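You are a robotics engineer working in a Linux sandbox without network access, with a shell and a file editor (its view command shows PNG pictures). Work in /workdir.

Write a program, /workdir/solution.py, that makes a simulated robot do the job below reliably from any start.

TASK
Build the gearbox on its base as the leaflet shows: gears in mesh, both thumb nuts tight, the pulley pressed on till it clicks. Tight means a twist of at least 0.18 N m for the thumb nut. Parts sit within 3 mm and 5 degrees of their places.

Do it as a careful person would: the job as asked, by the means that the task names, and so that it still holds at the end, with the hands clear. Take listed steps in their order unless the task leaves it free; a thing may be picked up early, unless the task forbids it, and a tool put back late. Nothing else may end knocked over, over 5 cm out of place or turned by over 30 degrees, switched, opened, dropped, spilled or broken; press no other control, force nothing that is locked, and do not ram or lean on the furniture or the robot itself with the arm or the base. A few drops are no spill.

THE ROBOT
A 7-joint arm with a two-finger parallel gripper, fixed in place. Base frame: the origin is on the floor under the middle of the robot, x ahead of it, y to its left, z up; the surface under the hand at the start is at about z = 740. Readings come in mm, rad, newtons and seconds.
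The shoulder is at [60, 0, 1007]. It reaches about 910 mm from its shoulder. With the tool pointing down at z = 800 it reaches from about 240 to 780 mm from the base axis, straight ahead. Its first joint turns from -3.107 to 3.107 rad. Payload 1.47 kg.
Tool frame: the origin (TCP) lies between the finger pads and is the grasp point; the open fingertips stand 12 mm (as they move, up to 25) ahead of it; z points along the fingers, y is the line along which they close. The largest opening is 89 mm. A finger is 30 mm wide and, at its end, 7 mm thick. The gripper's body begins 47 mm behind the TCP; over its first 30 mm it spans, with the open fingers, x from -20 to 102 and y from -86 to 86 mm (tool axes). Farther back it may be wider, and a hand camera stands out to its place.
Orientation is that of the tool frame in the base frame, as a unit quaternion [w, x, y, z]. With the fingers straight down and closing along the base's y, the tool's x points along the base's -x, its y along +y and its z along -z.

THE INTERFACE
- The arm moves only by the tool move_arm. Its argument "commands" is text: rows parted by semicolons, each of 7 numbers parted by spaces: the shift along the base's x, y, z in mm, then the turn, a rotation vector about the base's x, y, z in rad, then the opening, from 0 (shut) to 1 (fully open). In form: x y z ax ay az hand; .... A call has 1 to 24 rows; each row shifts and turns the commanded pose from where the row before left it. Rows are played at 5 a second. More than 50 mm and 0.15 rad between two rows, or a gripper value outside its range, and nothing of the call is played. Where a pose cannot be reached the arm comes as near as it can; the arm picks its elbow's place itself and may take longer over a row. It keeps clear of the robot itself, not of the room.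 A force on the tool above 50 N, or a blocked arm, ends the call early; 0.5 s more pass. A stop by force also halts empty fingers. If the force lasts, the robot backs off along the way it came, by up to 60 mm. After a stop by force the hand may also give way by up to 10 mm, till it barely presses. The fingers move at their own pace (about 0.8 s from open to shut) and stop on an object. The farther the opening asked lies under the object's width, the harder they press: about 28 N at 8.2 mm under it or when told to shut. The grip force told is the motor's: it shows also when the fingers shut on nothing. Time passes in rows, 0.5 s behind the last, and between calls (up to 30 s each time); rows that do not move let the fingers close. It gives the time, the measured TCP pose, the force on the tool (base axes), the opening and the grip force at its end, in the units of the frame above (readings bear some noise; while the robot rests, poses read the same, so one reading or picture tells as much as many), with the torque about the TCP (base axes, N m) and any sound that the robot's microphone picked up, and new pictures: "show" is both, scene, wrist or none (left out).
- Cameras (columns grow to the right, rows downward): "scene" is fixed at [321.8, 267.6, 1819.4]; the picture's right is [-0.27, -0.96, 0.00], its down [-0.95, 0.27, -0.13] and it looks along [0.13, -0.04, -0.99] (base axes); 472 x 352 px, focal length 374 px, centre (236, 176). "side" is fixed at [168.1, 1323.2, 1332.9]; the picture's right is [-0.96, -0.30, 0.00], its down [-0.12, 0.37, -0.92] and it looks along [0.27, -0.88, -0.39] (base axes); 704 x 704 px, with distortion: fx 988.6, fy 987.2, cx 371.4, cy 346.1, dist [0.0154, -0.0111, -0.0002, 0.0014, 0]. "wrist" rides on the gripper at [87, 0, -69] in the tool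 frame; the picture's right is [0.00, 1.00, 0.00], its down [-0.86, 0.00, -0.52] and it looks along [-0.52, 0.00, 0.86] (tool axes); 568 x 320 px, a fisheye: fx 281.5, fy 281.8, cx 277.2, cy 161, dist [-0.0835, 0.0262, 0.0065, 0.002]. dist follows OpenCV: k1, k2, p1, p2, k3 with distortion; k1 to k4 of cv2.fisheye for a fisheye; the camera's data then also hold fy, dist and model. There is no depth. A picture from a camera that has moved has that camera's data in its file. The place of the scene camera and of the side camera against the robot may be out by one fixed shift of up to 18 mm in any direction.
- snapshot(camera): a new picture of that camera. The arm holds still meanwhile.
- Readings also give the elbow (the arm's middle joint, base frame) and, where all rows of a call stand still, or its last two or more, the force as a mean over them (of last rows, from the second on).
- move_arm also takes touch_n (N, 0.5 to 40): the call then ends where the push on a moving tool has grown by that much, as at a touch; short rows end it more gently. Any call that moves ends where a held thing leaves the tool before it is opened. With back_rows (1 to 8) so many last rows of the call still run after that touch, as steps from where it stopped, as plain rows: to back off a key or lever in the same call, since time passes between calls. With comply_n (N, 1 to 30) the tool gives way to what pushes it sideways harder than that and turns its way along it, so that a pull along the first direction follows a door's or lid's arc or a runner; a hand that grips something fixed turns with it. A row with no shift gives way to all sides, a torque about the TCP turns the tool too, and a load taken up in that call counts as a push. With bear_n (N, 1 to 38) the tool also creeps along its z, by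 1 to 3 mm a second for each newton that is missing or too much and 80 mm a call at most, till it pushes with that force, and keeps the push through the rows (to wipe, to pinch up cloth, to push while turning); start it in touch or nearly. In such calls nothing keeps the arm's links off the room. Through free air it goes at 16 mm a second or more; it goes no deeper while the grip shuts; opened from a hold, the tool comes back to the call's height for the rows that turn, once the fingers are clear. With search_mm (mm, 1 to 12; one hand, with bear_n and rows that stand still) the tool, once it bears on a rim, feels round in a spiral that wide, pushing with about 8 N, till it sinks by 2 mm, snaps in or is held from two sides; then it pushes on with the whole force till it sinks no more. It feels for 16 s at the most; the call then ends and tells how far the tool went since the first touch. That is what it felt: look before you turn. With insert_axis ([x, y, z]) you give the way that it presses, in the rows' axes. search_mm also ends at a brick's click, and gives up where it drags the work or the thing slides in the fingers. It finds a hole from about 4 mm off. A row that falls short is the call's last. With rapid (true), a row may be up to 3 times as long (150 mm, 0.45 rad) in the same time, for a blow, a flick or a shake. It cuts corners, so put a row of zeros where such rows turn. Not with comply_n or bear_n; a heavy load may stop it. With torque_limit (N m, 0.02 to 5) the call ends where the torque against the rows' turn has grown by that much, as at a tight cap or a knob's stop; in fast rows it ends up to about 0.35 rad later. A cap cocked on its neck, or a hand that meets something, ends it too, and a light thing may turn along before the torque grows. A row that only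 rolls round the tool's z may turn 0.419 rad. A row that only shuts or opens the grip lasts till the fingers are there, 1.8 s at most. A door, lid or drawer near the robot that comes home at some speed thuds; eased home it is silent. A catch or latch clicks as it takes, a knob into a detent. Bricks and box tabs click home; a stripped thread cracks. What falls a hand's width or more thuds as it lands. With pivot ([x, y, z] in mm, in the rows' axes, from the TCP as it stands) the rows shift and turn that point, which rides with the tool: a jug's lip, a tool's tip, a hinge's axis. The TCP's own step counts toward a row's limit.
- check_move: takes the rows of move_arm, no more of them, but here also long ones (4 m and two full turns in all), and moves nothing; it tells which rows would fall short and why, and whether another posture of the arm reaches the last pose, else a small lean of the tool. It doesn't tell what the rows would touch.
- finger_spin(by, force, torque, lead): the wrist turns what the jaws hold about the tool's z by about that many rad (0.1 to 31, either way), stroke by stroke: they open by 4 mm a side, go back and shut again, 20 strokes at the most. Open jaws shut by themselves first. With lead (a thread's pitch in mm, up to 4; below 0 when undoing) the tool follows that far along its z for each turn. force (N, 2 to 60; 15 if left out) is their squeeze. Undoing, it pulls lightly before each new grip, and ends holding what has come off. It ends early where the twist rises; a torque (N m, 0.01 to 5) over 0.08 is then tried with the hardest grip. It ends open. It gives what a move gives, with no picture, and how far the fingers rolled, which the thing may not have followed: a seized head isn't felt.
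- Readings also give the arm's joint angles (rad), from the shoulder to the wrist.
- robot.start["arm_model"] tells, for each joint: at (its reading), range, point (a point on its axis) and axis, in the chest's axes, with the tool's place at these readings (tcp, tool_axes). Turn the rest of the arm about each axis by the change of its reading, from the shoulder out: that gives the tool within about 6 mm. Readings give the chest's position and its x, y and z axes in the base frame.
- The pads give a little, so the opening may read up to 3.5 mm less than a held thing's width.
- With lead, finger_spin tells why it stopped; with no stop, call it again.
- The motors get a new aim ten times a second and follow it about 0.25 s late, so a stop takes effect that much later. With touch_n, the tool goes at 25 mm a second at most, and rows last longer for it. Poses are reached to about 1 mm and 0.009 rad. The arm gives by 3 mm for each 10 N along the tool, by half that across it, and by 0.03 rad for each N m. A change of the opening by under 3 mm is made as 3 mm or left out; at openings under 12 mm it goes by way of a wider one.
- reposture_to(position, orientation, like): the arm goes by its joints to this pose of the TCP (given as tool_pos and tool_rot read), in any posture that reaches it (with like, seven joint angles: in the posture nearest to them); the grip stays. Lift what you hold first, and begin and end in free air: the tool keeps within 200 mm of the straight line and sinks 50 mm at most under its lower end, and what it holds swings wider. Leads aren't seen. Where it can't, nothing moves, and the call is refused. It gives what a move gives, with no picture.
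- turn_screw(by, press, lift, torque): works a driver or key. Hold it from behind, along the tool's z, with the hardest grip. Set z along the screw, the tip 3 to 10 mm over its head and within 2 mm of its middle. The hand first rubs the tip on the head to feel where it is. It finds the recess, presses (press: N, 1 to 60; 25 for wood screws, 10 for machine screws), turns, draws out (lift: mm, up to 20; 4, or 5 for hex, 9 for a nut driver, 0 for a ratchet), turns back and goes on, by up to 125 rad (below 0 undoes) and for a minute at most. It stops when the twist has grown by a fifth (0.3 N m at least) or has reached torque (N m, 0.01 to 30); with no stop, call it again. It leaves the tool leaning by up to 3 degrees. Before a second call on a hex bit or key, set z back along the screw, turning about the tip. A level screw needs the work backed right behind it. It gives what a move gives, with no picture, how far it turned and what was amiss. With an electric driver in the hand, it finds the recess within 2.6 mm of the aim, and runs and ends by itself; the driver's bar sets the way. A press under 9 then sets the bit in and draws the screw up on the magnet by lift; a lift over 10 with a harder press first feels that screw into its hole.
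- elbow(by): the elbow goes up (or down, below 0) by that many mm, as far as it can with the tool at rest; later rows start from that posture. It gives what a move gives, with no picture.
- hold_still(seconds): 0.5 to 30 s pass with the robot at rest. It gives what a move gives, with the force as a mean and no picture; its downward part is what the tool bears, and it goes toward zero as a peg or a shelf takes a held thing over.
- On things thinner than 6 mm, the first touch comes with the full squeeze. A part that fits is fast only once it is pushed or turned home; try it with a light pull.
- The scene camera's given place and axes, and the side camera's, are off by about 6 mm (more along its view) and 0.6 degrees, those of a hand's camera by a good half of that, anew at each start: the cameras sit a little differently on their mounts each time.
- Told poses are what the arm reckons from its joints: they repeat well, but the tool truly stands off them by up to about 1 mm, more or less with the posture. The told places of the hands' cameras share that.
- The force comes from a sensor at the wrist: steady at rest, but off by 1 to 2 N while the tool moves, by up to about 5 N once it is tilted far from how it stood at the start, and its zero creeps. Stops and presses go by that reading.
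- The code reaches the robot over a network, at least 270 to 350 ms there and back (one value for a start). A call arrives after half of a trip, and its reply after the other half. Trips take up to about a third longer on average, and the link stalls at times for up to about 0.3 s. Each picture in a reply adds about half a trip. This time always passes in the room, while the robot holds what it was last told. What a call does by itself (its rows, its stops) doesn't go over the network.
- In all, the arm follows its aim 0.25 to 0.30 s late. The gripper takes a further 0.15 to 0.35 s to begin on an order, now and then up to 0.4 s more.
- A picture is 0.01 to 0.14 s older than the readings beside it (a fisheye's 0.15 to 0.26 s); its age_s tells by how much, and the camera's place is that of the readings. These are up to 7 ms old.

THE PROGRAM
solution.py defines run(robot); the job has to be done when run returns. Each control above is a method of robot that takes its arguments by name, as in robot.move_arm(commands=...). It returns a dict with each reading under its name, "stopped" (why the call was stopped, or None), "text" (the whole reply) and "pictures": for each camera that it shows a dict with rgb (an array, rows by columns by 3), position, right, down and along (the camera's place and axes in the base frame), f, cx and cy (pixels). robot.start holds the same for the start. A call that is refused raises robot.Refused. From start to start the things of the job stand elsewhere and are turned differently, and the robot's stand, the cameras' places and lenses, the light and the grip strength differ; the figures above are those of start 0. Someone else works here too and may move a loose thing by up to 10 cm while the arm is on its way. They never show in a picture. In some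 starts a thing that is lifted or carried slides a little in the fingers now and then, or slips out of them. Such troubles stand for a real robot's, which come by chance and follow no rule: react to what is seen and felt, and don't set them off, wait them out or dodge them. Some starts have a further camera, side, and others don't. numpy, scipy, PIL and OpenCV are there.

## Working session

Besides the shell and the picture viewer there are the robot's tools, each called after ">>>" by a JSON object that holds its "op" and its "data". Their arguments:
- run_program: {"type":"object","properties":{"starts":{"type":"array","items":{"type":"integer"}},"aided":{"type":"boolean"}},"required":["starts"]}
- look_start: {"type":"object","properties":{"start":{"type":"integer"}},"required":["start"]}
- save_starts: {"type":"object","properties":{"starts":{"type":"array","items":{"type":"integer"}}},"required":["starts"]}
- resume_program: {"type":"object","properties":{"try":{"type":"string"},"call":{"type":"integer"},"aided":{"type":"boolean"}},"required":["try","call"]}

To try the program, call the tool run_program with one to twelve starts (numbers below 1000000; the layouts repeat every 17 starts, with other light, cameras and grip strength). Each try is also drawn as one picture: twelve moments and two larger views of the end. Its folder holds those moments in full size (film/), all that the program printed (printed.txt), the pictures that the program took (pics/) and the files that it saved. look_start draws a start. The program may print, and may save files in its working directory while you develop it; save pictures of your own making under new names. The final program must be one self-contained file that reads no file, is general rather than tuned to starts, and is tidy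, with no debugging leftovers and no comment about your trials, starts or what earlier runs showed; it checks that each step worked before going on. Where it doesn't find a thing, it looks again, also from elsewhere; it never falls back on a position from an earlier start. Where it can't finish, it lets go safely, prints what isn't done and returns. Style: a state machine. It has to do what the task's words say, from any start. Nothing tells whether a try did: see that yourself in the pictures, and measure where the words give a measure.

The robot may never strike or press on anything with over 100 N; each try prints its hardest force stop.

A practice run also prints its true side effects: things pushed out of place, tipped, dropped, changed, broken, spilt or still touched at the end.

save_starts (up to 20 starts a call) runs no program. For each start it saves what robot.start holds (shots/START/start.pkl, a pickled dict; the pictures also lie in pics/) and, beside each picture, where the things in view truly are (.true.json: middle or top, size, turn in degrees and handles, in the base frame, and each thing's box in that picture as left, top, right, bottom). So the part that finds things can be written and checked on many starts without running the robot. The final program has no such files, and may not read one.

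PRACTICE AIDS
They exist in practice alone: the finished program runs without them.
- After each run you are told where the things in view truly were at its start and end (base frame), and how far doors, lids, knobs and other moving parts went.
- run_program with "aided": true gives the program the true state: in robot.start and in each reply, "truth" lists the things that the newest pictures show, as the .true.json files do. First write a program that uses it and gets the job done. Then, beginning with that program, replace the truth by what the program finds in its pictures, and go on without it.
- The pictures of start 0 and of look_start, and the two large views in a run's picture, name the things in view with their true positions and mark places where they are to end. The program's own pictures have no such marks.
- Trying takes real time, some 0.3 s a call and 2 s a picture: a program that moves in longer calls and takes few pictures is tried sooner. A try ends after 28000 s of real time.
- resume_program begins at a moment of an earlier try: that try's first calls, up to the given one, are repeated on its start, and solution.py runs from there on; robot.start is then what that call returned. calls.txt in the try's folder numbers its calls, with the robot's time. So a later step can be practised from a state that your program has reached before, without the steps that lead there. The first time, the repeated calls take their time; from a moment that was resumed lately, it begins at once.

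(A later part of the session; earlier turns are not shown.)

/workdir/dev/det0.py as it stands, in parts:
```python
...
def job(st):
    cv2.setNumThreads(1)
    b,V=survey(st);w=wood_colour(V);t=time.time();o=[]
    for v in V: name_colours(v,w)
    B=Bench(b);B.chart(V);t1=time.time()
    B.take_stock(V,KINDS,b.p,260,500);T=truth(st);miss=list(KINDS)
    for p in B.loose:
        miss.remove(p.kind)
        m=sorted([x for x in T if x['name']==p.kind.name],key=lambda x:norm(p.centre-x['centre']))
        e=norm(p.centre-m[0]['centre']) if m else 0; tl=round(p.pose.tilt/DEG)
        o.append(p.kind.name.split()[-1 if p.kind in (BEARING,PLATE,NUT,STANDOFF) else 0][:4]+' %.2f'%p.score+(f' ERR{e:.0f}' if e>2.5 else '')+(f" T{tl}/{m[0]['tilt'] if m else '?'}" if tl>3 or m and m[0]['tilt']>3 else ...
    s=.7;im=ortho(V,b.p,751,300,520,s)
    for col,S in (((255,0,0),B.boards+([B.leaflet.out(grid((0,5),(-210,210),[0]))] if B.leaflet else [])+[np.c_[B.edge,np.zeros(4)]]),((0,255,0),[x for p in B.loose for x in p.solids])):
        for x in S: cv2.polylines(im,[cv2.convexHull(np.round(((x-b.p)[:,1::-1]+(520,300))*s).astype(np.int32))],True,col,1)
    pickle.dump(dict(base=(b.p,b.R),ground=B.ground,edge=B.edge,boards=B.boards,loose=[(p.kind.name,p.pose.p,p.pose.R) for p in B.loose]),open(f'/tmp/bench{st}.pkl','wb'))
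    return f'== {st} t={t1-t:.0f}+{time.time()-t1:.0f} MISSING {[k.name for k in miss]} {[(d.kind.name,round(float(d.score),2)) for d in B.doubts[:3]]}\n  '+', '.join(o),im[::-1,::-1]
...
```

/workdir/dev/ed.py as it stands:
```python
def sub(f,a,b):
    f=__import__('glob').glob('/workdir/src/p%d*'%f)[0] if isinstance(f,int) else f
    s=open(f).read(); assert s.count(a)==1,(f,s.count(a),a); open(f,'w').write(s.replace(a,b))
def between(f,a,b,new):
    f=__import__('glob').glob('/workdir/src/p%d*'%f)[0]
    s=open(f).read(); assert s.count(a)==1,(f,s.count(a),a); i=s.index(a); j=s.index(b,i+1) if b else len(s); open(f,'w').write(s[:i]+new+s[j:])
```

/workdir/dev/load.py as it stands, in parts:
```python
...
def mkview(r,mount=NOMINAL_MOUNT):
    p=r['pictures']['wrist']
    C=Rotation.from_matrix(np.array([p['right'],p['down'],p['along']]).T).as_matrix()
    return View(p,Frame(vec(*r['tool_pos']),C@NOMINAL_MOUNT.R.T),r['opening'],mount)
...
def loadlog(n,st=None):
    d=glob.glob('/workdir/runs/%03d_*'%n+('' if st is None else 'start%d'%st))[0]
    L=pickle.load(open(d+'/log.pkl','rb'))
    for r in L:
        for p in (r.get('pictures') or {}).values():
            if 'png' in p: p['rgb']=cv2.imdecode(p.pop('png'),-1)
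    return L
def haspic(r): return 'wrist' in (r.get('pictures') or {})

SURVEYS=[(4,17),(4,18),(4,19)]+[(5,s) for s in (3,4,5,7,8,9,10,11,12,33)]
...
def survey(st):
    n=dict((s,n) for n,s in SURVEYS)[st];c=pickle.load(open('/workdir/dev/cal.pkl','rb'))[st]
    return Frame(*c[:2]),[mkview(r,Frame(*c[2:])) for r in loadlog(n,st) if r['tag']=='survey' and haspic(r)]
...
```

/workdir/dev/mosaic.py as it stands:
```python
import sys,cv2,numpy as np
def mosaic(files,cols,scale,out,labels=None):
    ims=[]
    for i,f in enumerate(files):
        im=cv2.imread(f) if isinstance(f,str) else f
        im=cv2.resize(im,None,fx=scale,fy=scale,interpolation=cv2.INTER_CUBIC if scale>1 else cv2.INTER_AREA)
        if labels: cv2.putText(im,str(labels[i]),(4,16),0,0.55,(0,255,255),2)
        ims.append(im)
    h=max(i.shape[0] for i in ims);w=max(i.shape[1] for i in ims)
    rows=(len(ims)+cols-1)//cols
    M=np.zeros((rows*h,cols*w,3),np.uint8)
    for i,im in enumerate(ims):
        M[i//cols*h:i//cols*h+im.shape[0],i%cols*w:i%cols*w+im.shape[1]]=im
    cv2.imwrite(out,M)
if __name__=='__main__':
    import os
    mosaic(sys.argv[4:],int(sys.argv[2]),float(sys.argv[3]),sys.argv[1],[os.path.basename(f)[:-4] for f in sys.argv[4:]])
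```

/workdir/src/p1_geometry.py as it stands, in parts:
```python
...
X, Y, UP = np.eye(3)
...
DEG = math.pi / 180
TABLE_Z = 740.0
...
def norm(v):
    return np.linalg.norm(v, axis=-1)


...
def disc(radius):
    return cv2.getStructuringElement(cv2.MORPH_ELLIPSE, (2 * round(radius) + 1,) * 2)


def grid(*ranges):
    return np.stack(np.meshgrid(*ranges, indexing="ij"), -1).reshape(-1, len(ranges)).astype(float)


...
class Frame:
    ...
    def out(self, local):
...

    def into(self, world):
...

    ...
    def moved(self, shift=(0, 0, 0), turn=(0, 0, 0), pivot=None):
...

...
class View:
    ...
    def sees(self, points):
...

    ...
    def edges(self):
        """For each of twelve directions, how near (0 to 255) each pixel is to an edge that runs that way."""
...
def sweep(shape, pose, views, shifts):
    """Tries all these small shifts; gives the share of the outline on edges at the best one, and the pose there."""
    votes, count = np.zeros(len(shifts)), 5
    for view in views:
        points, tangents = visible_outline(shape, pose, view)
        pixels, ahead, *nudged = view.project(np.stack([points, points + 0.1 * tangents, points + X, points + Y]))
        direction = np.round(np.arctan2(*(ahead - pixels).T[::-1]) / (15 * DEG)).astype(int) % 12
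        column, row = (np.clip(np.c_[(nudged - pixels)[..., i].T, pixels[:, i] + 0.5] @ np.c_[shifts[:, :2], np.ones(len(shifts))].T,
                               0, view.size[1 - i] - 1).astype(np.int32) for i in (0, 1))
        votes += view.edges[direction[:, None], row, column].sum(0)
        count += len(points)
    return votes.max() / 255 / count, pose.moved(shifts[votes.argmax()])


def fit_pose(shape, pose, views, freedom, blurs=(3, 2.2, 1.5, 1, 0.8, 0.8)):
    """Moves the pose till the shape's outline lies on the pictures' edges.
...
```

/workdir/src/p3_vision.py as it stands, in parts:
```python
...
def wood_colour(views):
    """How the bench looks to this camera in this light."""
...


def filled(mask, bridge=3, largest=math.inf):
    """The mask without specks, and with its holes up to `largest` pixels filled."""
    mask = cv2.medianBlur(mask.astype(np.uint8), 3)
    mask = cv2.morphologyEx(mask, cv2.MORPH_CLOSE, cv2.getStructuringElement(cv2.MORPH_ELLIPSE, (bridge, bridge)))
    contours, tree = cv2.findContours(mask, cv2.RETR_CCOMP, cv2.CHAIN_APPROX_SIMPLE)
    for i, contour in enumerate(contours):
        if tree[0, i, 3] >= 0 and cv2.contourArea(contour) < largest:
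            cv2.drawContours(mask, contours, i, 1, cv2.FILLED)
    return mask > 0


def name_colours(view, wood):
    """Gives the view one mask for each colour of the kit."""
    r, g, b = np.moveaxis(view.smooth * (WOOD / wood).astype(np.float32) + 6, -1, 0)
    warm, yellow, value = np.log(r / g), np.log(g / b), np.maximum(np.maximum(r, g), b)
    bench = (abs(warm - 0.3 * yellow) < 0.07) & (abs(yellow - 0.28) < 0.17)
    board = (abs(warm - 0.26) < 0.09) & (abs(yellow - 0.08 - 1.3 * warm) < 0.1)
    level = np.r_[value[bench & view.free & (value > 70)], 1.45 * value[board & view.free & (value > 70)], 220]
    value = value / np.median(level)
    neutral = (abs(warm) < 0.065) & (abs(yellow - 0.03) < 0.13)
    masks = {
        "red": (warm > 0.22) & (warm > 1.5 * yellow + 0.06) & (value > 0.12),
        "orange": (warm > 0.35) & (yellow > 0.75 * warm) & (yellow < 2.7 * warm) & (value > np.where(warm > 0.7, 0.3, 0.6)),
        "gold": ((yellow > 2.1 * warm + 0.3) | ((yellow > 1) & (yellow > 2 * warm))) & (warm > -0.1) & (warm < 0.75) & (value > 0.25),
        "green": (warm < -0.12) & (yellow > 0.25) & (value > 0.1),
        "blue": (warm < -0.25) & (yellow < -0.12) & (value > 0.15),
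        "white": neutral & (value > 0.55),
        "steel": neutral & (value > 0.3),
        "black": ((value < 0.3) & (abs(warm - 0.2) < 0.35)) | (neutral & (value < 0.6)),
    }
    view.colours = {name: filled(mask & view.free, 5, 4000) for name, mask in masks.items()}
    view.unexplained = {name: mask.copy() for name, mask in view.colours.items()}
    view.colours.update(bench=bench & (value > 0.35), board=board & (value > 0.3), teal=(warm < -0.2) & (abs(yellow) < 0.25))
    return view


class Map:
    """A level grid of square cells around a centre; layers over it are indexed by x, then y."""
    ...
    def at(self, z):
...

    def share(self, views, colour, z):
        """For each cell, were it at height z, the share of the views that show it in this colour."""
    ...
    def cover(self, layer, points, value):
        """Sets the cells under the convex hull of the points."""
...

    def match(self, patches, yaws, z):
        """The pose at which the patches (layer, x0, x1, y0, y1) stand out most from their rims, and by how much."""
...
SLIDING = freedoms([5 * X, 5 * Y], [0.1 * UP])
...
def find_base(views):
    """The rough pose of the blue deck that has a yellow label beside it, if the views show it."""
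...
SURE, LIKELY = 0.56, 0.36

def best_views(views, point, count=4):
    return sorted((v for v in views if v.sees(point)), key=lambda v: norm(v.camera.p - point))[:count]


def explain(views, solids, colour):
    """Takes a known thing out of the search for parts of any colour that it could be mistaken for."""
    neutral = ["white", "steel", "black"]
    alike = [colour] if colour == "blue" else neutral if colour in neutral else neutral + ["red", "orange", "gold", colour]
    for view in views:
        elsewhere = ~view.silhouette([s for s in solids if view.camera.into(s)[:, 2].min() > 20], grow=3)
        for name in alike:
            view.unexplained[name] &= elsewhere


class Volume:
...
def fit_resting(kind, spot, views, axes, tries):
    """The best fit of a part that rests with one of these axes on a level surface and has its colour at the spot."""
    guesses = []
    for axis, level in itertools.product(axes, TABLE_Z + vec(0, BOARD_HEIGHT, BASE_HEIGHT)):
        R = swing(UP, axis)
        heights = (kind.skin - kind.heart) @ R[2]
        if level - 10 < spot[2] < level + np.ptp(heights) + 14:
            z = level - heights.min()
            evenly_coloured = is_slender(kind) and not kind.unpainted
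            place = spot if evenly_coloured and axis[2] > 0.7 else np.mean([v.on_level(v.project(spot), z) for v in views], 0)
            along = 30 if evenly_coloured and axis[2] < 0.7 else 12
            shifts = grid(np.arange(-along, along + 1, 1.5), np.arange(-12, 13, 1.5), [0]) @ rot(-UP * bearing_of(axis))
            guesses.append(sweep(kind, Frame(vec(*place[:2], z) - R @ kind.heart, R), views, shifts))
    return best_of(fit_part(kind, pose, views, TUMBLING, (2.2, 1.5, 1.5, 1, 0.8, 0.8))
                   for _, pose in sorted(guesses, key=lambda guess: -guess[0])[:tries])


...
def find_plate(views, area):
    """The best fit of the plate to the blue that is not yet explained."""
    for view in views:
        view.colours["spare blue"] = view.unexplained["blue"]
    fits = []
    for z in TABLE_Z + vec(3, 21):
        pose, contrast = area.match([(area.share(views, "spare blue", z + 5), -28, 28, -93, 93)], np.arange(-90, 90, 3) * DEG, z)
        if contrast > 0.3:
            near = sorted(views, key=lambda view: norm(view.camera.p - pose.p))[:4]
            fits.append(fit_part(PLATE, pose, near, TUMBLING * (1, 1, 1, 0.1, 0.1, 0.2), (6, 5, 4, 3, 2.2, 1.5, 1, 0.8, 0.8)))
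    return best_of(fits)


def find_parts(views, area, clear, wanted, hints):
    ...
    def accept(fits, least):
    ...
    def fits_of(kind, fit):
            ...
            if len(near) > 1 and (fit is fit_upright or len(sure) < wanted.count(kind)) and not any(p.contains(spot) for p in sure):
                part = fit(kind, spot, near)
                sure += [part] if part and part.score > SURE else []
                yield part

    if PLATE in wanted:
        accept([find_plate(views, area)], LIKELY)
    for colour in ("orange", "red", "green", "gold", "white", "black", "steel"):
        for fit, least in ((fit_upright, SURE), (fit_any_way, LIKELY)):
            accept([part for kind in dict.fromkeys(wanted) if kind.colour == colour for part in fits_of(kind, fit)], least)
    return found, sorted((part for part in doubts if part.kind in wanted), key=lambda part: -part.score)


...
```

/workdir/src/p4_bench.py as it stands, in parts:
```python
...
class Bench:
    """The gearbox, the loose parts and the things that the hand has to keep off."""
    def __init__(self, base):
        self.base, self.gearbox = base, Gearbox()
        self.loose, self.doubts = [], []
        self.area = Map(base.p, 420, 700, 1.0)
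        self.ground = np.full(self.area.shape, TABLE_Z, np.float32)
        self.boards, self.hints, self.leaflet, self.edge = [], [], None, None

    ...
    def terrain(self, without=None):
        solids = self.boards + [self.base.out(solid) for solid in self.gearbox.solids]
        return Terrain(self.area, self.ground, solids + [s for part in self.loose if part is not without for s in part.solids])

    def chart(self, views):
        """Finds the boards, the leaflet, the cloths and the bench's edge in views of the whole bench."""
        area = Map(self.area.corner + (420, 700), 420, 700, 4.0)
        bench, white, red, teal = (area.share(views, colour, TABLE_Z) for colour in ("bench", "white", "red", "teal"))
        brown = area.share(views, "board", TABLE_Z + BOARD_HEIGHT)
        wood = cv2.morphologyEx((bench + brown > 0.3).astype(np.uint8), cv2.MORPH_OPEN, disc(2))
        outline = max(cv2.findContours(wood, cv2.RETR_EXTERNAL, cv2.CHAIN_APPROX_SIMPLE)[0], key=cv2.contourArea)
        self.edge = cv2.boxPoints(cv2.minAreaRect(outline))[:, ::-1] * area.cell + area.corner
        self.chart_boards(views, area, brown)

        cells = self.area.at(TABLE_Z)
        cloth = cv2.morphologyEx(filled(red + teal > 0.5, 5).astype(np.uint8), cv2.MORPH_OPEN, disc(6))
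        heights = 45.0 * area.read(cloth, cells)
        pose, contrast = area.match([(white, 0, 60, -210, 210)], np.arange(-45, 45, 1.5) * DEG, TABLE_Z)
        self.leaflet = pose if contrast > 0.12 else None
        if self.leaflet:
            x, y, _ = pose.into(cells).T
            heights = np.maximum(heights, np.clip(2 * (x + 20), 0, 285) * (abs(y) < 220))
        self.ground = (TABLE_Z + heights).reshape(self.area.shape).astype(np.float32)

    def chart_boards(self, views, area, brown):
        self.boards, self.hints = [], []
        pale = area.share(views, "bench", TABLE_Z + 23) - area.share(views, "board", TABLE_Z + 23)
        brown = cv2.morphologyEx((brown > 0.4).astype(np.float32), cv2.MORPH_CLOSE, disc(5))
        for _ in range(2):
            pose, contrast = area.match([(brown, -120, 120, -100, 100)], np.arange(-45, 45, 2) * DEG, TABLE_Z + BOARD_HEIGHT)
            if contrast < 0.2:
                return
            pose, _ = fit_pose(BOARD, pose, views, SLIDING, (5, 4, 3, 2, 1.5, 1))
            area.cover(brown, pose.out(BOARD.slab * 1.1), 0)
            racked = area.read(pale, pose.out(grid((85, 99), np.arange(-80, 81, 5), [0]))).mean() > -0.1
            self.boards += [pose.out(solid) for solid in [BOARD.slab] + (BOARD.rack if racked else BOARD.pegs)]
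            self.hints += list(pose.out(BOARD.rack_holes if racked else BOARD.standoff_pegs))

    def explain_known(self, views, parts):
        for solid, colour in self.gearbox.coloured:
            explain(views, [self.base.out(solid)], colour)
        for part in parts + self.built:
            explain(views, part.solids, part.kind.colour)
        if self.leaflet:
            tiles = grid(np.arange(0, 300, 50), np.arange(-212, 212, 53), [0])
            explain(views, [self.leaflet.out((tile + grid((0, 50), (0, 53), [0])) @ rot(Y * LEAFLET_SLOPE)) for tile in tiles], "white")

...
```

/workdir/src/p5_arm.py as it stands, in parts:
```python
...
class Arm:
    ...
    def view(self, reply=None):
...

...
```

```bash
cd /workdir/dev; python3 - <<'EOF'
from ed import *
between(3,"def filled(","def name_colours",'''def patches_of(mask):
    return cv2.findContours(mask.astype(np.uint8), cv2.RETR_EXTERNAL, cv2.CHAIN_APPROX_SIMPLE)[0]


def filled(mask, convex):
    """The mask without specks and with its small patches made solid."""
    mask = cv2.morphologyEx(cv2.medianBlur(mask.astype(np.uint8), 3), cv2.MORPH_CLOSE, disc(2))
    for patch in patches_of(mask):
        hull = cv2.convexHull(patch)
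        if cv2.contourArea(hull) < 6000:
            cv2.drawContours(mask, [hull if convex else patch], 0, 1, cv2.FILLED)
    return mask > 0


''')
sub(3,"filled(mask & view.free, 5, 4000)",'filled(mask & view.free, name in ("red", "green", "gold"))')
between(4,"        outline = max(","    def chart_boards",'''        self.edge = cv2.boxPoints(cv2.minAreaRect(max(patches_of(wood), key=cv2.contourArea)))[:, ::-1] * area.cell + area.corner
        self.chart_boards(views, area, brown)

        cloth = cv2.morphologyEx((red + teal > 0.4).astype(np.uint8), cv2.MORPH_CLOSE, disc(2))
        self.cloths = [np.vstack([np.c_[patch[:, 0, ::-1] * area.cell + area.corner, np.full(len(patch), TABLE_Z + z)] for z in (0, 40)])
                       for patch in patches_of(cv2.dilate(cv2.erode(cloth, disc(7)), disc(9)))]

        pose, contrast = area.match([(white, 0, 60, -210, 210)], np.arange(-45, 45, 1.5) * DEG, TABLE_Z)
        if contrast > 0.12:
            self.leaflet = pose
            x, y, _ = pose.into(self.area.at(TABLE_Z)).T
            self.ground.flat = TABLE_Z + np.clip(2 * (x + 20), 0, 285) * (abs(y) < 220)

''')
sub(4,"self.boards, self.hints, self.leaflet, self.edge = [], [], None, None","self.boards, self.hints, self.cloths, self.leaflet, self.edge = [], [], [], None, None")
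sub(4,"solids = self.boards + [","solids = self.boards + self.cloths + [")
sub(4,"        if self.leaflet:\n            tiles","        explain(views, self.cloths, \"green\")\n        if self.leaflet:\n            tiles")
sub(4,'for tile in tiles], "white")','for tile in tiles], "green")')
sub('det0.py',"boards=B.boards,","boards=B.boards+B.cloths,")
sub('det0.py',"B.boards+([","B.boards+B.cloths+([")
EOF
export OMP_NUM_THREADS=1 OPENBLAS_NUM_THREADS=1 && time python3 det0.py
```

```text
== 17 t=2+14 MISSING [] []
  plat 0.91, outp 0.68, bear 0.86, bear 0.85, bear 0.84, bear 0.80, bear 0.79 T7/0, bear 0.78 T11/0, wide 0.65, narr 0.86, pini 0.83, nut 0.76, nut 0.66 T8/?, doub 0.67 T20/21, pull 0.84, hex 0.74, stan 0.74, plai 0.74, stan 0.54 ERR4 T86/90
== 18 t=2+14 MISSING ['long standoff'] [('long standoff', 0.46), ('long standoff', 0.46), ('long standoff', 0.3)]
  plat 0.86, outp 0.69, bear 0.71 T4/0, bear 0.70 T6/0, bear 0.69 T10/0, bear 0.69, bear 0.64 ERR10 T10/0, bear 0.62 T8/0, wide 0.66, narr 0.76, pini 0.70, nut 0.65, nut 0.55 T52/?, doub 0.67, pull 0.81, hex 0.69, stan 0.66, plai 0.62
== 19 t=2+9 MISSING [] []
  plat 0.91, outp 0.67, bear 0.78, bear 0.78 T4/0, bear 0.76, bear 0.74 T7/0, bear 0.66, bear 0.62 T6/0, wide 0.69, narr 0.79 T4/0, nut 0.76, nut 0.64 T5/?, pini 0.62, doub 0.72, hex 0.76, pull 0.83 T35/?, stan 0.77, plai 0.73, stan 0.67
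== 3 t=2+11 MISSING [] []
  plat 0.85, outp 0.71, bear 0.70 T8/0, bear 0.66 T10/0, bear 0.63 T4/0, bear 0.62 T6/0, bear 0.58 T10/0, bear 0.51 T37/36, wide 0.56, pini 0.84, narr 0.76 T5/0, nut 0.61 T5/?, nut 0.41 T60/?, doub 0.65, pull 0.64, hex 0.63, plai 0.64, stan 0.63, stan 0.61
== 5 t=2+16 MISSING [] []
  plat 0.91, outp 0.72, bear 0.80, bear 0.77 T6/0, bear 0.77, bear 0.74 T6/0, bear 0.73 ERR3 T6/0, bear 0.71 ERR3 T4/0, wide 0.64, narr 0.82 T4/0, pini 0.77 ERR3, nut 0.61 T50/?, nut 0.54 T53/?, doub 0.73, pull 0.78, hex 0.72, stan 0.85, plai 0.68, stan 0.41 ERR5 T88/90
== 7 t=2+9 MISSING [] []
  plat 0.90, outp 0.62, bear 0.78, bear 0.74 ERR3 T5/0, bear 0.72 T5/0, bear 0.72 T6/0, bear 0.71 T4/0, bear 0.65 ERR10 T8/0, wide 0.64, narr 0.84, pini 0.82, nut 0.66, nut 0.63 T11/?, doub 0.64, pull 0.72, hex 0.63, stan 0.70, stan 0.59, plai 0.56
== 8 t=3+14 MISSING [] []
  plat 0.84, outp 0.51, bear 0.72 T5/0, bear 0.69, bear 0.62 T6/0, bear 0.60 T59/54, bear 0.55 T8/0, bear 0.52 ERR4 T19/0, wide 0.61 ERR3, narr 0.72 T5/0, nut 0.71 T11/?, pini 0.58, nut 0.55 T48/?, doub 0.68, hex 0.66, pull 0.60 T31/?, stan 0.76, stan 0.65, plai 0.57
== 9 t=2+10 MISSING [] []
  plat 0.86, outp 0.56, bear 0.77, bear 0.72, bear 0.71 T4/0, bear 0.64 T7/0, bear 0.62 ERR10 T11/0, bear 0.61 T17/16, wide 0.65, narr 0.73, nut 0.69, pini 0.63, nut 0.62 T4/?, doub 0.67, pull 0.82, hex 0.68, plai 0.72, stan 0.66, stan 0.66
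== 10 t=2+11 MISSING [] []
  plat 0.83, outp 0.68, bear 0.75, bear 0.62 T6/0, bear 0.60 ERR3 T6/0, bear 0.60 T8/0, bear 0.62 T61/59, bear 0.58 T38/38, wide 0.68 T89/90, narr 0.75, pini 0.73, nut 0.71, nut 0.60 T20/?, doub 0.65, pull 0.73, hex 0.65, stan 0.81, stan 0.64, plai 0.61
== 11 t=2+13 MISSING [] []
  plat 0.91, outp 0.63 T12/13, bear 0.78, bear 0.72 T5/0, bear 0.68 T4/0, bear 0.65, bear 0.61 T10/0, bear 0.55, wide 0.74, narr 0.81, nut 0.69, nut 0.71 T46/?, pini 0.63 T93/85, doub 0.75, pull 0.81, hex 0.70, stan 0.73, plai 0.71, stan 0.62
== 12 t=1+9 MISSING [] []
  plat 0.85, outp 0.46, bear 0.81, bear 0.72, bear 0.70 T4/0, bear 0.65, bear 0.63 T7/0, bear 0.63 T60/59, wide 0.65, narr 0.78 T7/0, nut 0.71, pini 0.69, nut 0.67, doub 0.66, pull 0.76, hex 0.67, plai 0.70, stan 0.66, stan 0.59
== 33 t=1+9 MISSING [] []
  plat 0.89, outp 0.61, bear 0.88, bear 0.81 T4/0, bear 0.79, bear 0.75 T4/0, bear 0.74 T6/0, bear 0.75, wide 0.75 T89/90, narr 0.78, nut 0.71, pini 0.70, nut 0.59, doub 0.64, pull 0.81, hex 0.73, plai 0.72, stan 0.68, stan 0.66
real	1m23.739s
user	2m40.773s
sys	0m1.539s
```

View /workdir/view/b.png

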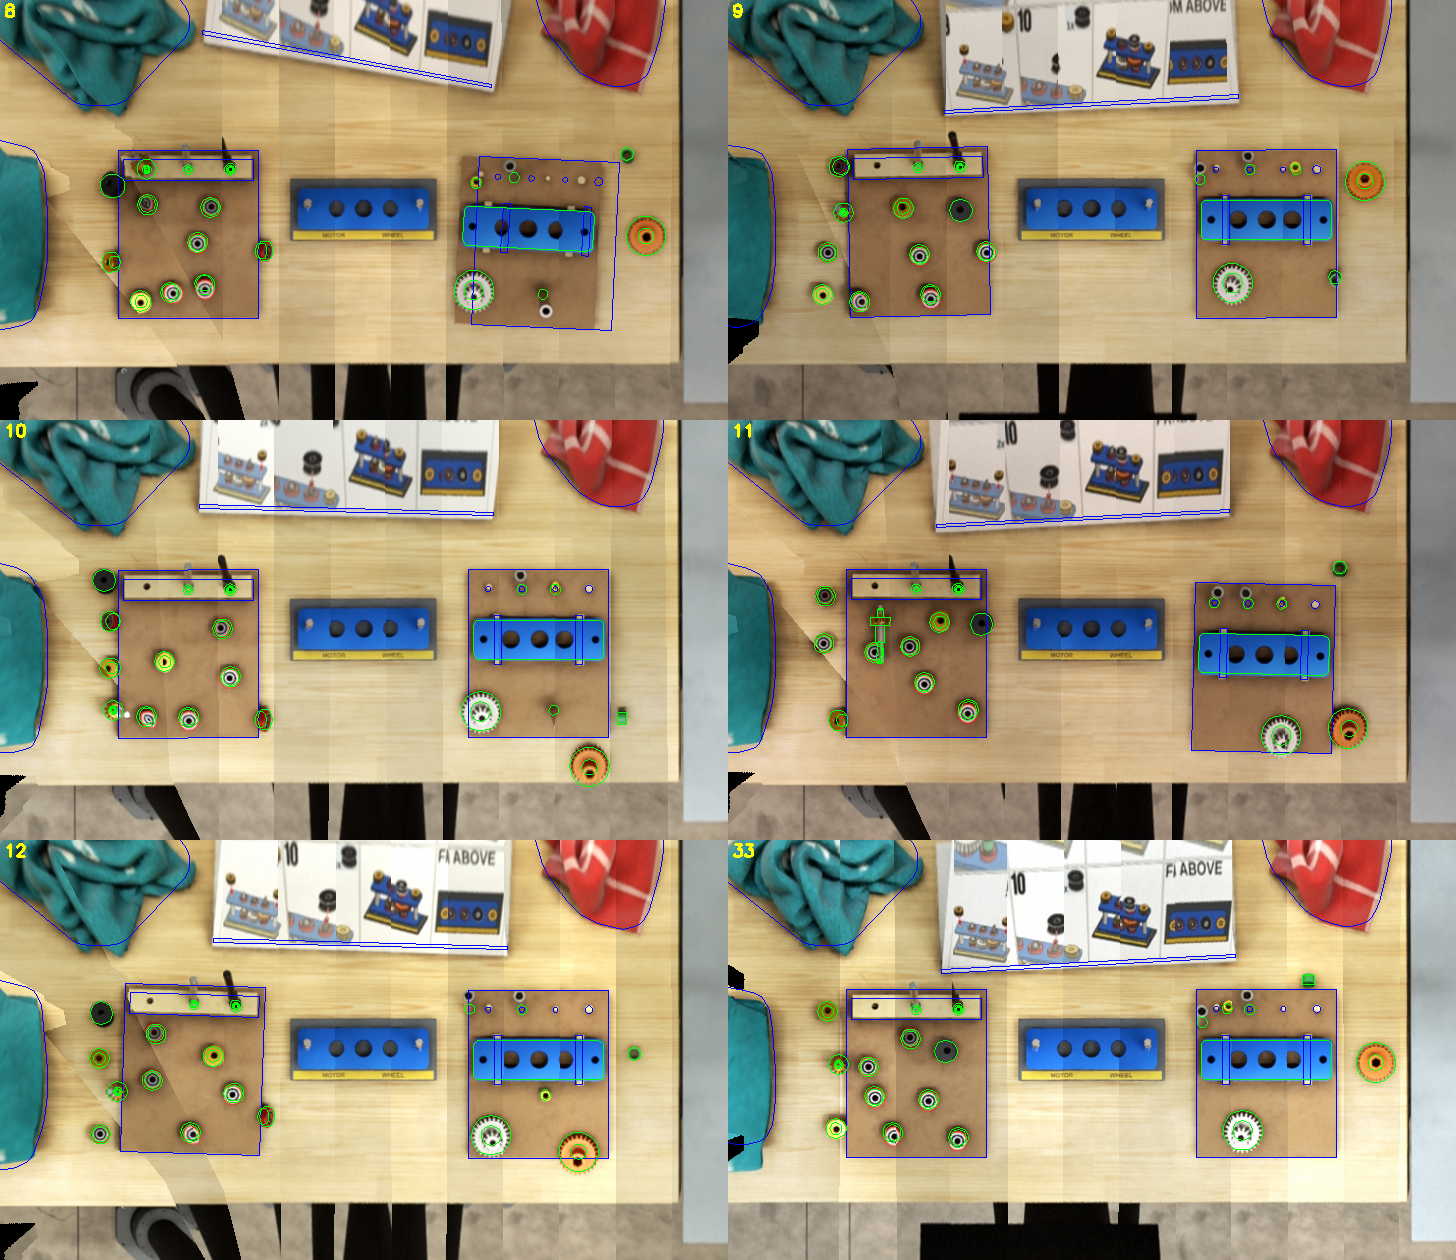

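```bash
cd /workdir/dev; cat > t1.py <<'EOF'
from load import *
for st in (8,11):
    b,V=survey(st);w=wood_colour(V)
    for v in V: name_colours(v,w)
    area=Map(b.p,420,700,4.);brown=area.share(V,'board',751)
    brown = cv2.morphologyEx((brown > 0.4).astype(np.float32), cv2.MORPH_CLOSE, disc(5))
    for _ in range(2):
        pose, contrast = area.match([(brown, -120, 120, -100, 100)], np.arange(-45, 45, 2) * DEG, 751)
        p2, s = fit_pose(BOARD, pose, V, SLIDING, (5, 4, 3, 2, 1.5, 1))
        p3, s3 = fit_pose(BOARD, pose, best_views(V,pose.p,5), SLIDING, (4, 3, 2, 1.5, 1))
        print(pose.p-b.p,pose.yaw/DEG,contrast,p2.p-b.p,p2.yaw/DEG,s,p3.p-b.p,s3)
        area.cover(brown, pose.out(BOARD.slab * 1.1), 0)
EOF
python3 t1.py
```

```text
[-32.   252.   -10.69] 1.0 0.6992539 [-35.38 249.89 -10.69] 0.009758349460944104 0.6305519550079719 [-35.44 250.17 -10.69] 0.60071441958859
[ -48.   -260.    -10.69] -3.0 0.5064917 [ -48.73 -259.72  -10.69] -2.6289069849739666 0.23588210299183907 [ -48.75 -259.95  -10.69] 0.2297559752656527
[-32.   248.   -10.89] -1.0 0.68268365 [-34.41 250.   -10.89] -0.044006131982329305 0.7555549816230019 [-34.37 250.03 -10.89] 0.7189622575600236
[ -52.   -244.    -10.89] -1.0 0.5089861 [ -55.26 -245.92  -10.89] -1.1431450380042905 0.7335554760851642 [ -55.31 -245.98  -10.89] 0.6955794813755624
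```

```bash
cd /workdir/dev; python3 - <<'EOF'
from ed import *
sub(4,"self.chart_boards(views, area, brown)","self.chart_boards(views, area, bench, brown)")
sub(4,"def chart_boards(self, views, area, brown):","def chart_boards(self, views, area, bench, brown):")
sub(4,"brown = cv2.morphologyEx((brown > 0.4).astype(np.float32), cv2.MORPH_CLOSE, disc(5))","brown = np.maximum(cv2.morphologyEx((brown > 0.4).astype(np.float32), cv2.MORPH_CLOSE, disc(5)), 0.6 * (1 - bench))")
sub(4,"if contrast < 0.2:\n                return","if contrast < 0.4:\n                return")
sub(3,'''        for fit, least in ((fit_upright, SURE), (fit_any_way, LIKELY)):
            accept([part for kind in dict.fromkeys(wanted) if kind.colour == colour for part in fits_of(kind, fit)], least)
''','''        fits = []
        for fit, least in ((fit_upright, SURE), (fit_any_way, LIKELY)):
            fits += [part for kind in dict.fromkeys(wanted) if kind.colour == colour for part in fits_of(kind, fit)]
            accept(fits, least)
''')
EOF
cat > t1.py <<'EOF'
from load import *
for n,st in SURVEYS:
    b,V=survey(st);w=wood_colour(V)
    for v in V: name_colours(v,w)
    B=Bench(b);B.chart(V)
    o=[r for r in loadlog(n,st) if haspic(r)]
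    ov=[mkview(o[0])];w=wood_colour(ov);[name_colours(v,w) for v in ov];t=time.time();f=find_base(ov)
    print(st,[ (s.mean(0)-b.p)[:2] for s in B.boards if np.ptp(s[:,0])>200],len(B.hints),o[0]['tag'],o[0]['tool_pos'],f and (f.p-b.p,f.yaw/DEG),round(time.time()-t,1))
EOF
python3 t1.py
```

```text
17 [array([ -34.77, -249.87]), array([-35.32, 249.78])] 5 over [469.6, 51.0, 1020.8] (array([ 0.44, -2.06,  0.61]), 0.0) 0.7
18 [array([ -34.81, -250.09]), array([-35.03, 250.07])] 5 over [470.5, 49.1, 1020.4] (array([-1.11, -0.39,  0.05]), 0.0) 0.7
19 [array([ -34.7 , -250.19]), array([-34.58, 249.73])] 5 over [471.5, 51.4, 1020.7] (array([-2.94,  2.1 ,  0.92]), 0.0) 0.8
3 [array([-34.71, 249.68]), array([ -34.61, -250.37])] 5 over [469.4, 48.9, 1018.9] (array([6.78, 3.83, 0.57]), 0.0) 0.8
4 [array([-34.88, 245.08]), array([ -34.93, -249.69])] 5 over [469.4, 48.8, 1019.5] (array([-0.91,  1.91,  0.63]), 0.0) 0.8
5 [array([-30.06, 238.8 ]), array([ -35.39, -264.37])] 5 over [468.8, 49.0, 1019.3] (array([-0.67, -7.73, -0.47]), 0.0) 0.8
7 [array([ -34.76, -250.07]), array([-35.01, 247.36])] 5 over [471.4, 50.2, 1020.7] (array([ 0.1 , -3.7 ,  0.45]), 0.0) 0.9
8 [array([-35.39, 249.89]), array([ -47.62, -235.32])] 5 over [469.7, 50.3, 1018.4] (array([-2.48,  2.19,  0.31]), 0.0) 1.6
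9 [array([ -35.05, -249.67]), array([-32.36, 245.84])] 5 over [468.8, 50.7, 1021.0] (array([4.32, 4.34, 0.08]), 0.0) 0.7
10 [array([ -34.51, -250.16]), array([-35.25, 281.58])] 5 over [471.0, 50.0, 1019.3] (array([ 3.77, -0.63,  0.53]), 0.0) 0.8
11 [array([-34.41, 250.  ]), array([ -55.26, -245.92])] 5 over [471.6, 49.7, 1019.6] (array([-1.1 ,  3.2 ,  0.11]), 0.0) 0.8
12 [array([ -35.29, -250.33]), array([-28.6 , 244.19])] 5 over [470.5, 49.0, 1020.7] (array([-2.04, -0.04,  1.02]), 0.0) 1.0
33 [array([-34.54, 249.85]), array([ -34.46, -250.13])] 5 over [471.4, 50.2, 1019.0] (array([-3.03, -0.82,  0.22]), 0.0) 0.7
```

```bash
cd /workdir/dev; python3 - <<'EOF'
from ed import *
sub(4,"self.chart_boards(views, area, bench, brown)","self.chart_boards(views, area, brown)")
sub(4,"def chart_boards(self, views, area, bench, brown):","def chart_boards(self, views, area, brown):")
sub(4,"brown = np.maximum(cv2.morphologyEx((brown > 0.4).astype(np.float32), cv2.MORPH_CLOSE, disc(5)), 0.6 * (1 - bench))","brown = cv2.morphologyEx((brown > 0.4).astype(np.float32), cv2.MORPH_CLOSE, disc(5))")
sub(4,"if contrast < 0.4:\n                return","if contrast < 0.2:\n                return")
sub(4,"            pose, _ = fit_pose(BOARD, pose, views, SLIDING, (5, 4, 3, 2, 1.5, 1))\n",'''            near, shifts = nearest_views(views, pose.p, 6), grid(np.arange(-40, 41, 2), np.arange(-40, 41, 2), [0])
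            pose, _ = max((sweep(BOARD, pose.moved(turn=UP * turn * DEG), near, shifts) for turn in range(-5, 6)), key=lambda fit: fit[1])
            pose, _ = fit_pose(BOARD, pose, near, SLIDING)
''')
sub(1,"return votes.max() / 255 / count, pose.moved(shifts[votes.argmax()])","return pose.moved(shifts[votes.argmax()]), votes.max() / 255 / count")
sub(1,"Tries all these small shifts; gives the share of the outline on edges at the best one, and the pose there.","Tries all these small level shifts; gives the best pose and the share of its outline that lies on edges.")
sub(3,"for _, pose in sorted(guesses, key=lambda guess: -guess[0])[:tries])","for pose, _ in sorted(guesses, key=lambda guess: -guess[1])[:tries])")
between(3,"def best_views","def explain(",'''def nearest_views(views, point, count):
    return sorted(views, key=lambda view: norm(view.camera.p - point))[:count]


def best_views(views, point):
    return nearest_views([view for view in views if view.sees(point)], point, 4)


''')
sub(3,"sorted(views, key=lambda view: norm(view.camera.p - pose.p))[:4]","nearest_views(views, pose.p, 4)")
EOF
python3 t1.py | cut -c1-70
```

```text
17 [array([ -34.77, -249.85]), array([-35.32, 249.88])] 5 over [469.6,
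18 [array([-35. , 250.1]), array([ -34.81, -250.04])] 5 over [470.5, 4
19 [array([-34.55, 249.72]), array([ -34.57, -250.16])] 5 over [471.5,
3 [array([-34.71, 249.78]), array([ -34.65, -250.16])] 5 over [469.4, 
4 [array([-35.34, 249.76]), array([ -34.93, -249.68])] 5 over [469.4, 
5 [array([-30.08, 238.81]), array([ -35.41, -249.83])] 5 over [468.8, 
7 [array([-35.11, 250.  ]), array([ -34.74, -250.  ])] 5 over [471.4, 
8 [array([-35.39, 249.89]), array([ -47.63, -235.34])] 5 over [469.7, 
9 [array([ -35.05, -249.63]), array([-32.38, 245.97])] 5 over [468.8, 
10 [array([-35.1 , 249.85]), array([ -34.52, -250.13])] 5 over [471.0,
11 [array([-34.41, 250.  ]), array([ -55.26, -245.93])] 5 over [471.6,
12 [array([-28.47, 244.28]), array([ -35.3 , -250.32])] 5 over [470.5,
33 [array([-34.55, 249.85]), array([ -34.44, -250.13])] 5 over [471.4,
```

```bash
cd /workdir/dev; cat > t1.py <<'EOF'
from load import *
S=set()
for n in range(6,15):
    for r in loadlog(n):
        if r.get('stopped'): S.add(r['stopped'][:150])
print(S)
L=loadlog(9)
for i,r in enumerate(L[34:44]):
    print(i+34,r['tag'][:12],r['tool_pos'],r['contact_force'],r['opening'],[(t['name'][:5],t['yaw'],t['foot_top_z']) for t in r.get('truth',[]) if t['name'] in('hex shaft','output gear','double gear')])
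for r in loadlog(11):
    if r['call']=='finger_spin': print(r['kw'],r['tool_pos'],r['joint angles'][6],r['fingers rolled'],r['strokes'],r['time'])
print(L[40]['text'])
EOF
python3 t1.py
```

```text
{"stopped in row 6: the force on the tool changed by as much as was asked; the commanded pose now lies on the row's line, as far along as the tool got", "stopped in row 5: the force on the tool changed by as much as was asked; the commanded pose now lies on the row's line, as far along as the tool got", "stopped in row 9: the force on the tool changed by as much as was asked; the commanded pose now lies on the row's line, as far along as the tool got", "stopped in row 15: the force on the tool changed by as much as was asked; the commanded pose now lies on the row's line, as far along as the tool got", "stopped in row 17: the force on the tool changed by as much as was asked; the commanded pose now lies on the row's line, as far along as the tool got", "stopped in row 7: the force on the tool changed by as much as was asked; the commanded pose now lies on the row's line, as far along as the tool got", 'stopped in row 5: it sank and bears again, or is held from two sides; the commanded pose is now the measured one', "stopped in row 10: the force on the tool changed by as much as was asked; the commanded pose now lies on the row's line, as far along as the tool got", "stopped in row 8: the force on the tool changed by as much as was asked; the commanded pose now lies on the row's line, as far along as the tool got", "stopped in row 14: the force on the tool changed by as much as was asked; the commanded pose now lies on the row's line, as far along as the tool got", "stopped in row 18: the force on the tool changed by as much as was asked; the commanded pose now lies on the row's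 line, as far along as the tool got", 'the twist at the wrist rose to the torque asked for', "stopped in row 11: the force on the tool changed by as much as was asked; the commanded pose now lies on the row's line, as far along as the tool got", "stopped in row 16: the force on the tool changed by as much as was asked; the commanded pose now lies on the row's line, as far along as the tool got"}
34 grasp output [466.4, -436.1, 776.9] [-0.2, -0.3, 0.8] 32.0 [('hex s', -90.0, [758.0, 842.0]), ('doubl', -14.0, [772.0, 796.0]), ('outpu', -146.0, [740.0, 764.0])]
35 grasp output [466.1, -436.4, 777.2] [-0.4, -0.5, 1.0] 22.0 [('hex s', -90.0, [758.0, 842.0]), ('doubl', -14.0, [772.0, 796.0]), ('outpu', -146.0, [740.0, 764.0])]
36 grasp output [466.0, -436.2, 891.9] [-0.5, -0.9, -0.1] 22.0 [('hex s', -90.0, [758.0, 842.0]), ('doubl', -14.0, [772.0, 796.0]), ('outpu', -146.0, [855.0, 879.0])]
37 hover output [484.8, -68.7, 886.0] [-0.3, -0.7, 0.2] 22.0 [('hex s', -90.0, [758.0, 842.0]), ('doubl', -14.0, [772.0, 796.0]), ('outpu', -146.0, [849.0, 873.0])]
38 hover output [484.8, -68.9, 886.1] [-0.2, -0.8, -0.1] 22.0 [('hex s', -90.0, [758.0, 842.0]), ('doubl', -14.0, [772.0, 796.0]), ('outpu', -146.0, [849.0, 873.0])]
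39 hover output [485.1, -68.9, 820.8] [-0.6, -0.5, 1.2] 22.0 [('hex s', -88.0, [758.0, 842.0]), ('doubl', -17.0, [772.0, 796.0]), ('outpu', -146.0, [784.0, 808.0])]
40 hover output [485.1, -68.9, 820.8] [-0.8, -0.4, 1.0] 22.0 [('hex s', -88.0, [758.0, 842.0]), ('doubl', -17.0, [772.0, 796.0]), ('outpu', -146.0, [784.0, 808.0])]
41 release outp [485.1, -68.9, 820.8] [-0.1, -0.3, 0.7] 30.1 [('hex s', -88.0, [758.0, 842.0]), ('doubl', -16.0, [772.0, 796.0]), ('outpu', -147.0, [784.0, 808.0])]
42 release outp [485.3, -69.2, 866.0] [-0.3, -0.3, 0.5] 30.1 [('hex s', -88.0, [758.0, 842.0]), ('doubl', -16.0, [772.0, 796.0]), ('outpu', -147.0, [784.0, 808.0])]
{'by': 6.28, 'force': 15, 'torque': 0.25, 'lead': 1.25} [483.3, 49.9, 856.1] 1.667 6.283 3 678.6
{'by': 6.28, 'force': 15, 'torque': 0.25, 'lead': 1.25} [483.1, 49.3, 854.6] 1.676 6.283 3 708.9
{'by': 6.28, 'force': 15, 'torque': 0.25, 'lead': 1.25} [483.1, 49.5, 853.5] 1.665 6.283 3 739.0
{'by': 6.28, 'force': 15, 'torque': 0.25, 'lead': 1.25} [482.9, 50.2, 852.3] 1.674 6.283 3 769.4
{'by': 6.28, 'force': 15, 'torque': 0.25, 'lead': 1.25} [483.3, 50.0, 852.4] 1.672 6.283 3 799.4
{'by': 6.28, 'force': 15, 'torque': 0.25, 'lead': 1.25} [482.4, 49.9, 851.3] 1.667 6.283 3 830.2
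{'by': 6.28, 'force': 15, 'torque': 0.25, 'lead': 1.25} [482.3, 49.8, 851.4] 2.187 0.367 2 844.8
time: 454.3
tool_pos: [485.1, -68.9, 820.8]
tool_rot: [-0.001, -0.707, 0.707, 0.0]
contact_force: [-0.8, -0.4, 1.0]
mean force: [-0.63, -0.38, 1.22]
torque: [0.06, -0.06, -0.01]
opening: 22.0
finger_force: 27.8
joint angles: [1.787, -0.314, -1.948, 2.356, -0.452, 0.721, 1.742]
elbow: [130.7, -96.1, 1280.0]
joints allow a turn about the tool's z of: [1.396, -5.236]
chest position: [-0.0, -0.1, 1007.0]
chest axes: [[1.0, 0.0, 0.0], [0.0, 1.0, 0.0], [0.0, 0.0, 1.0]]
```

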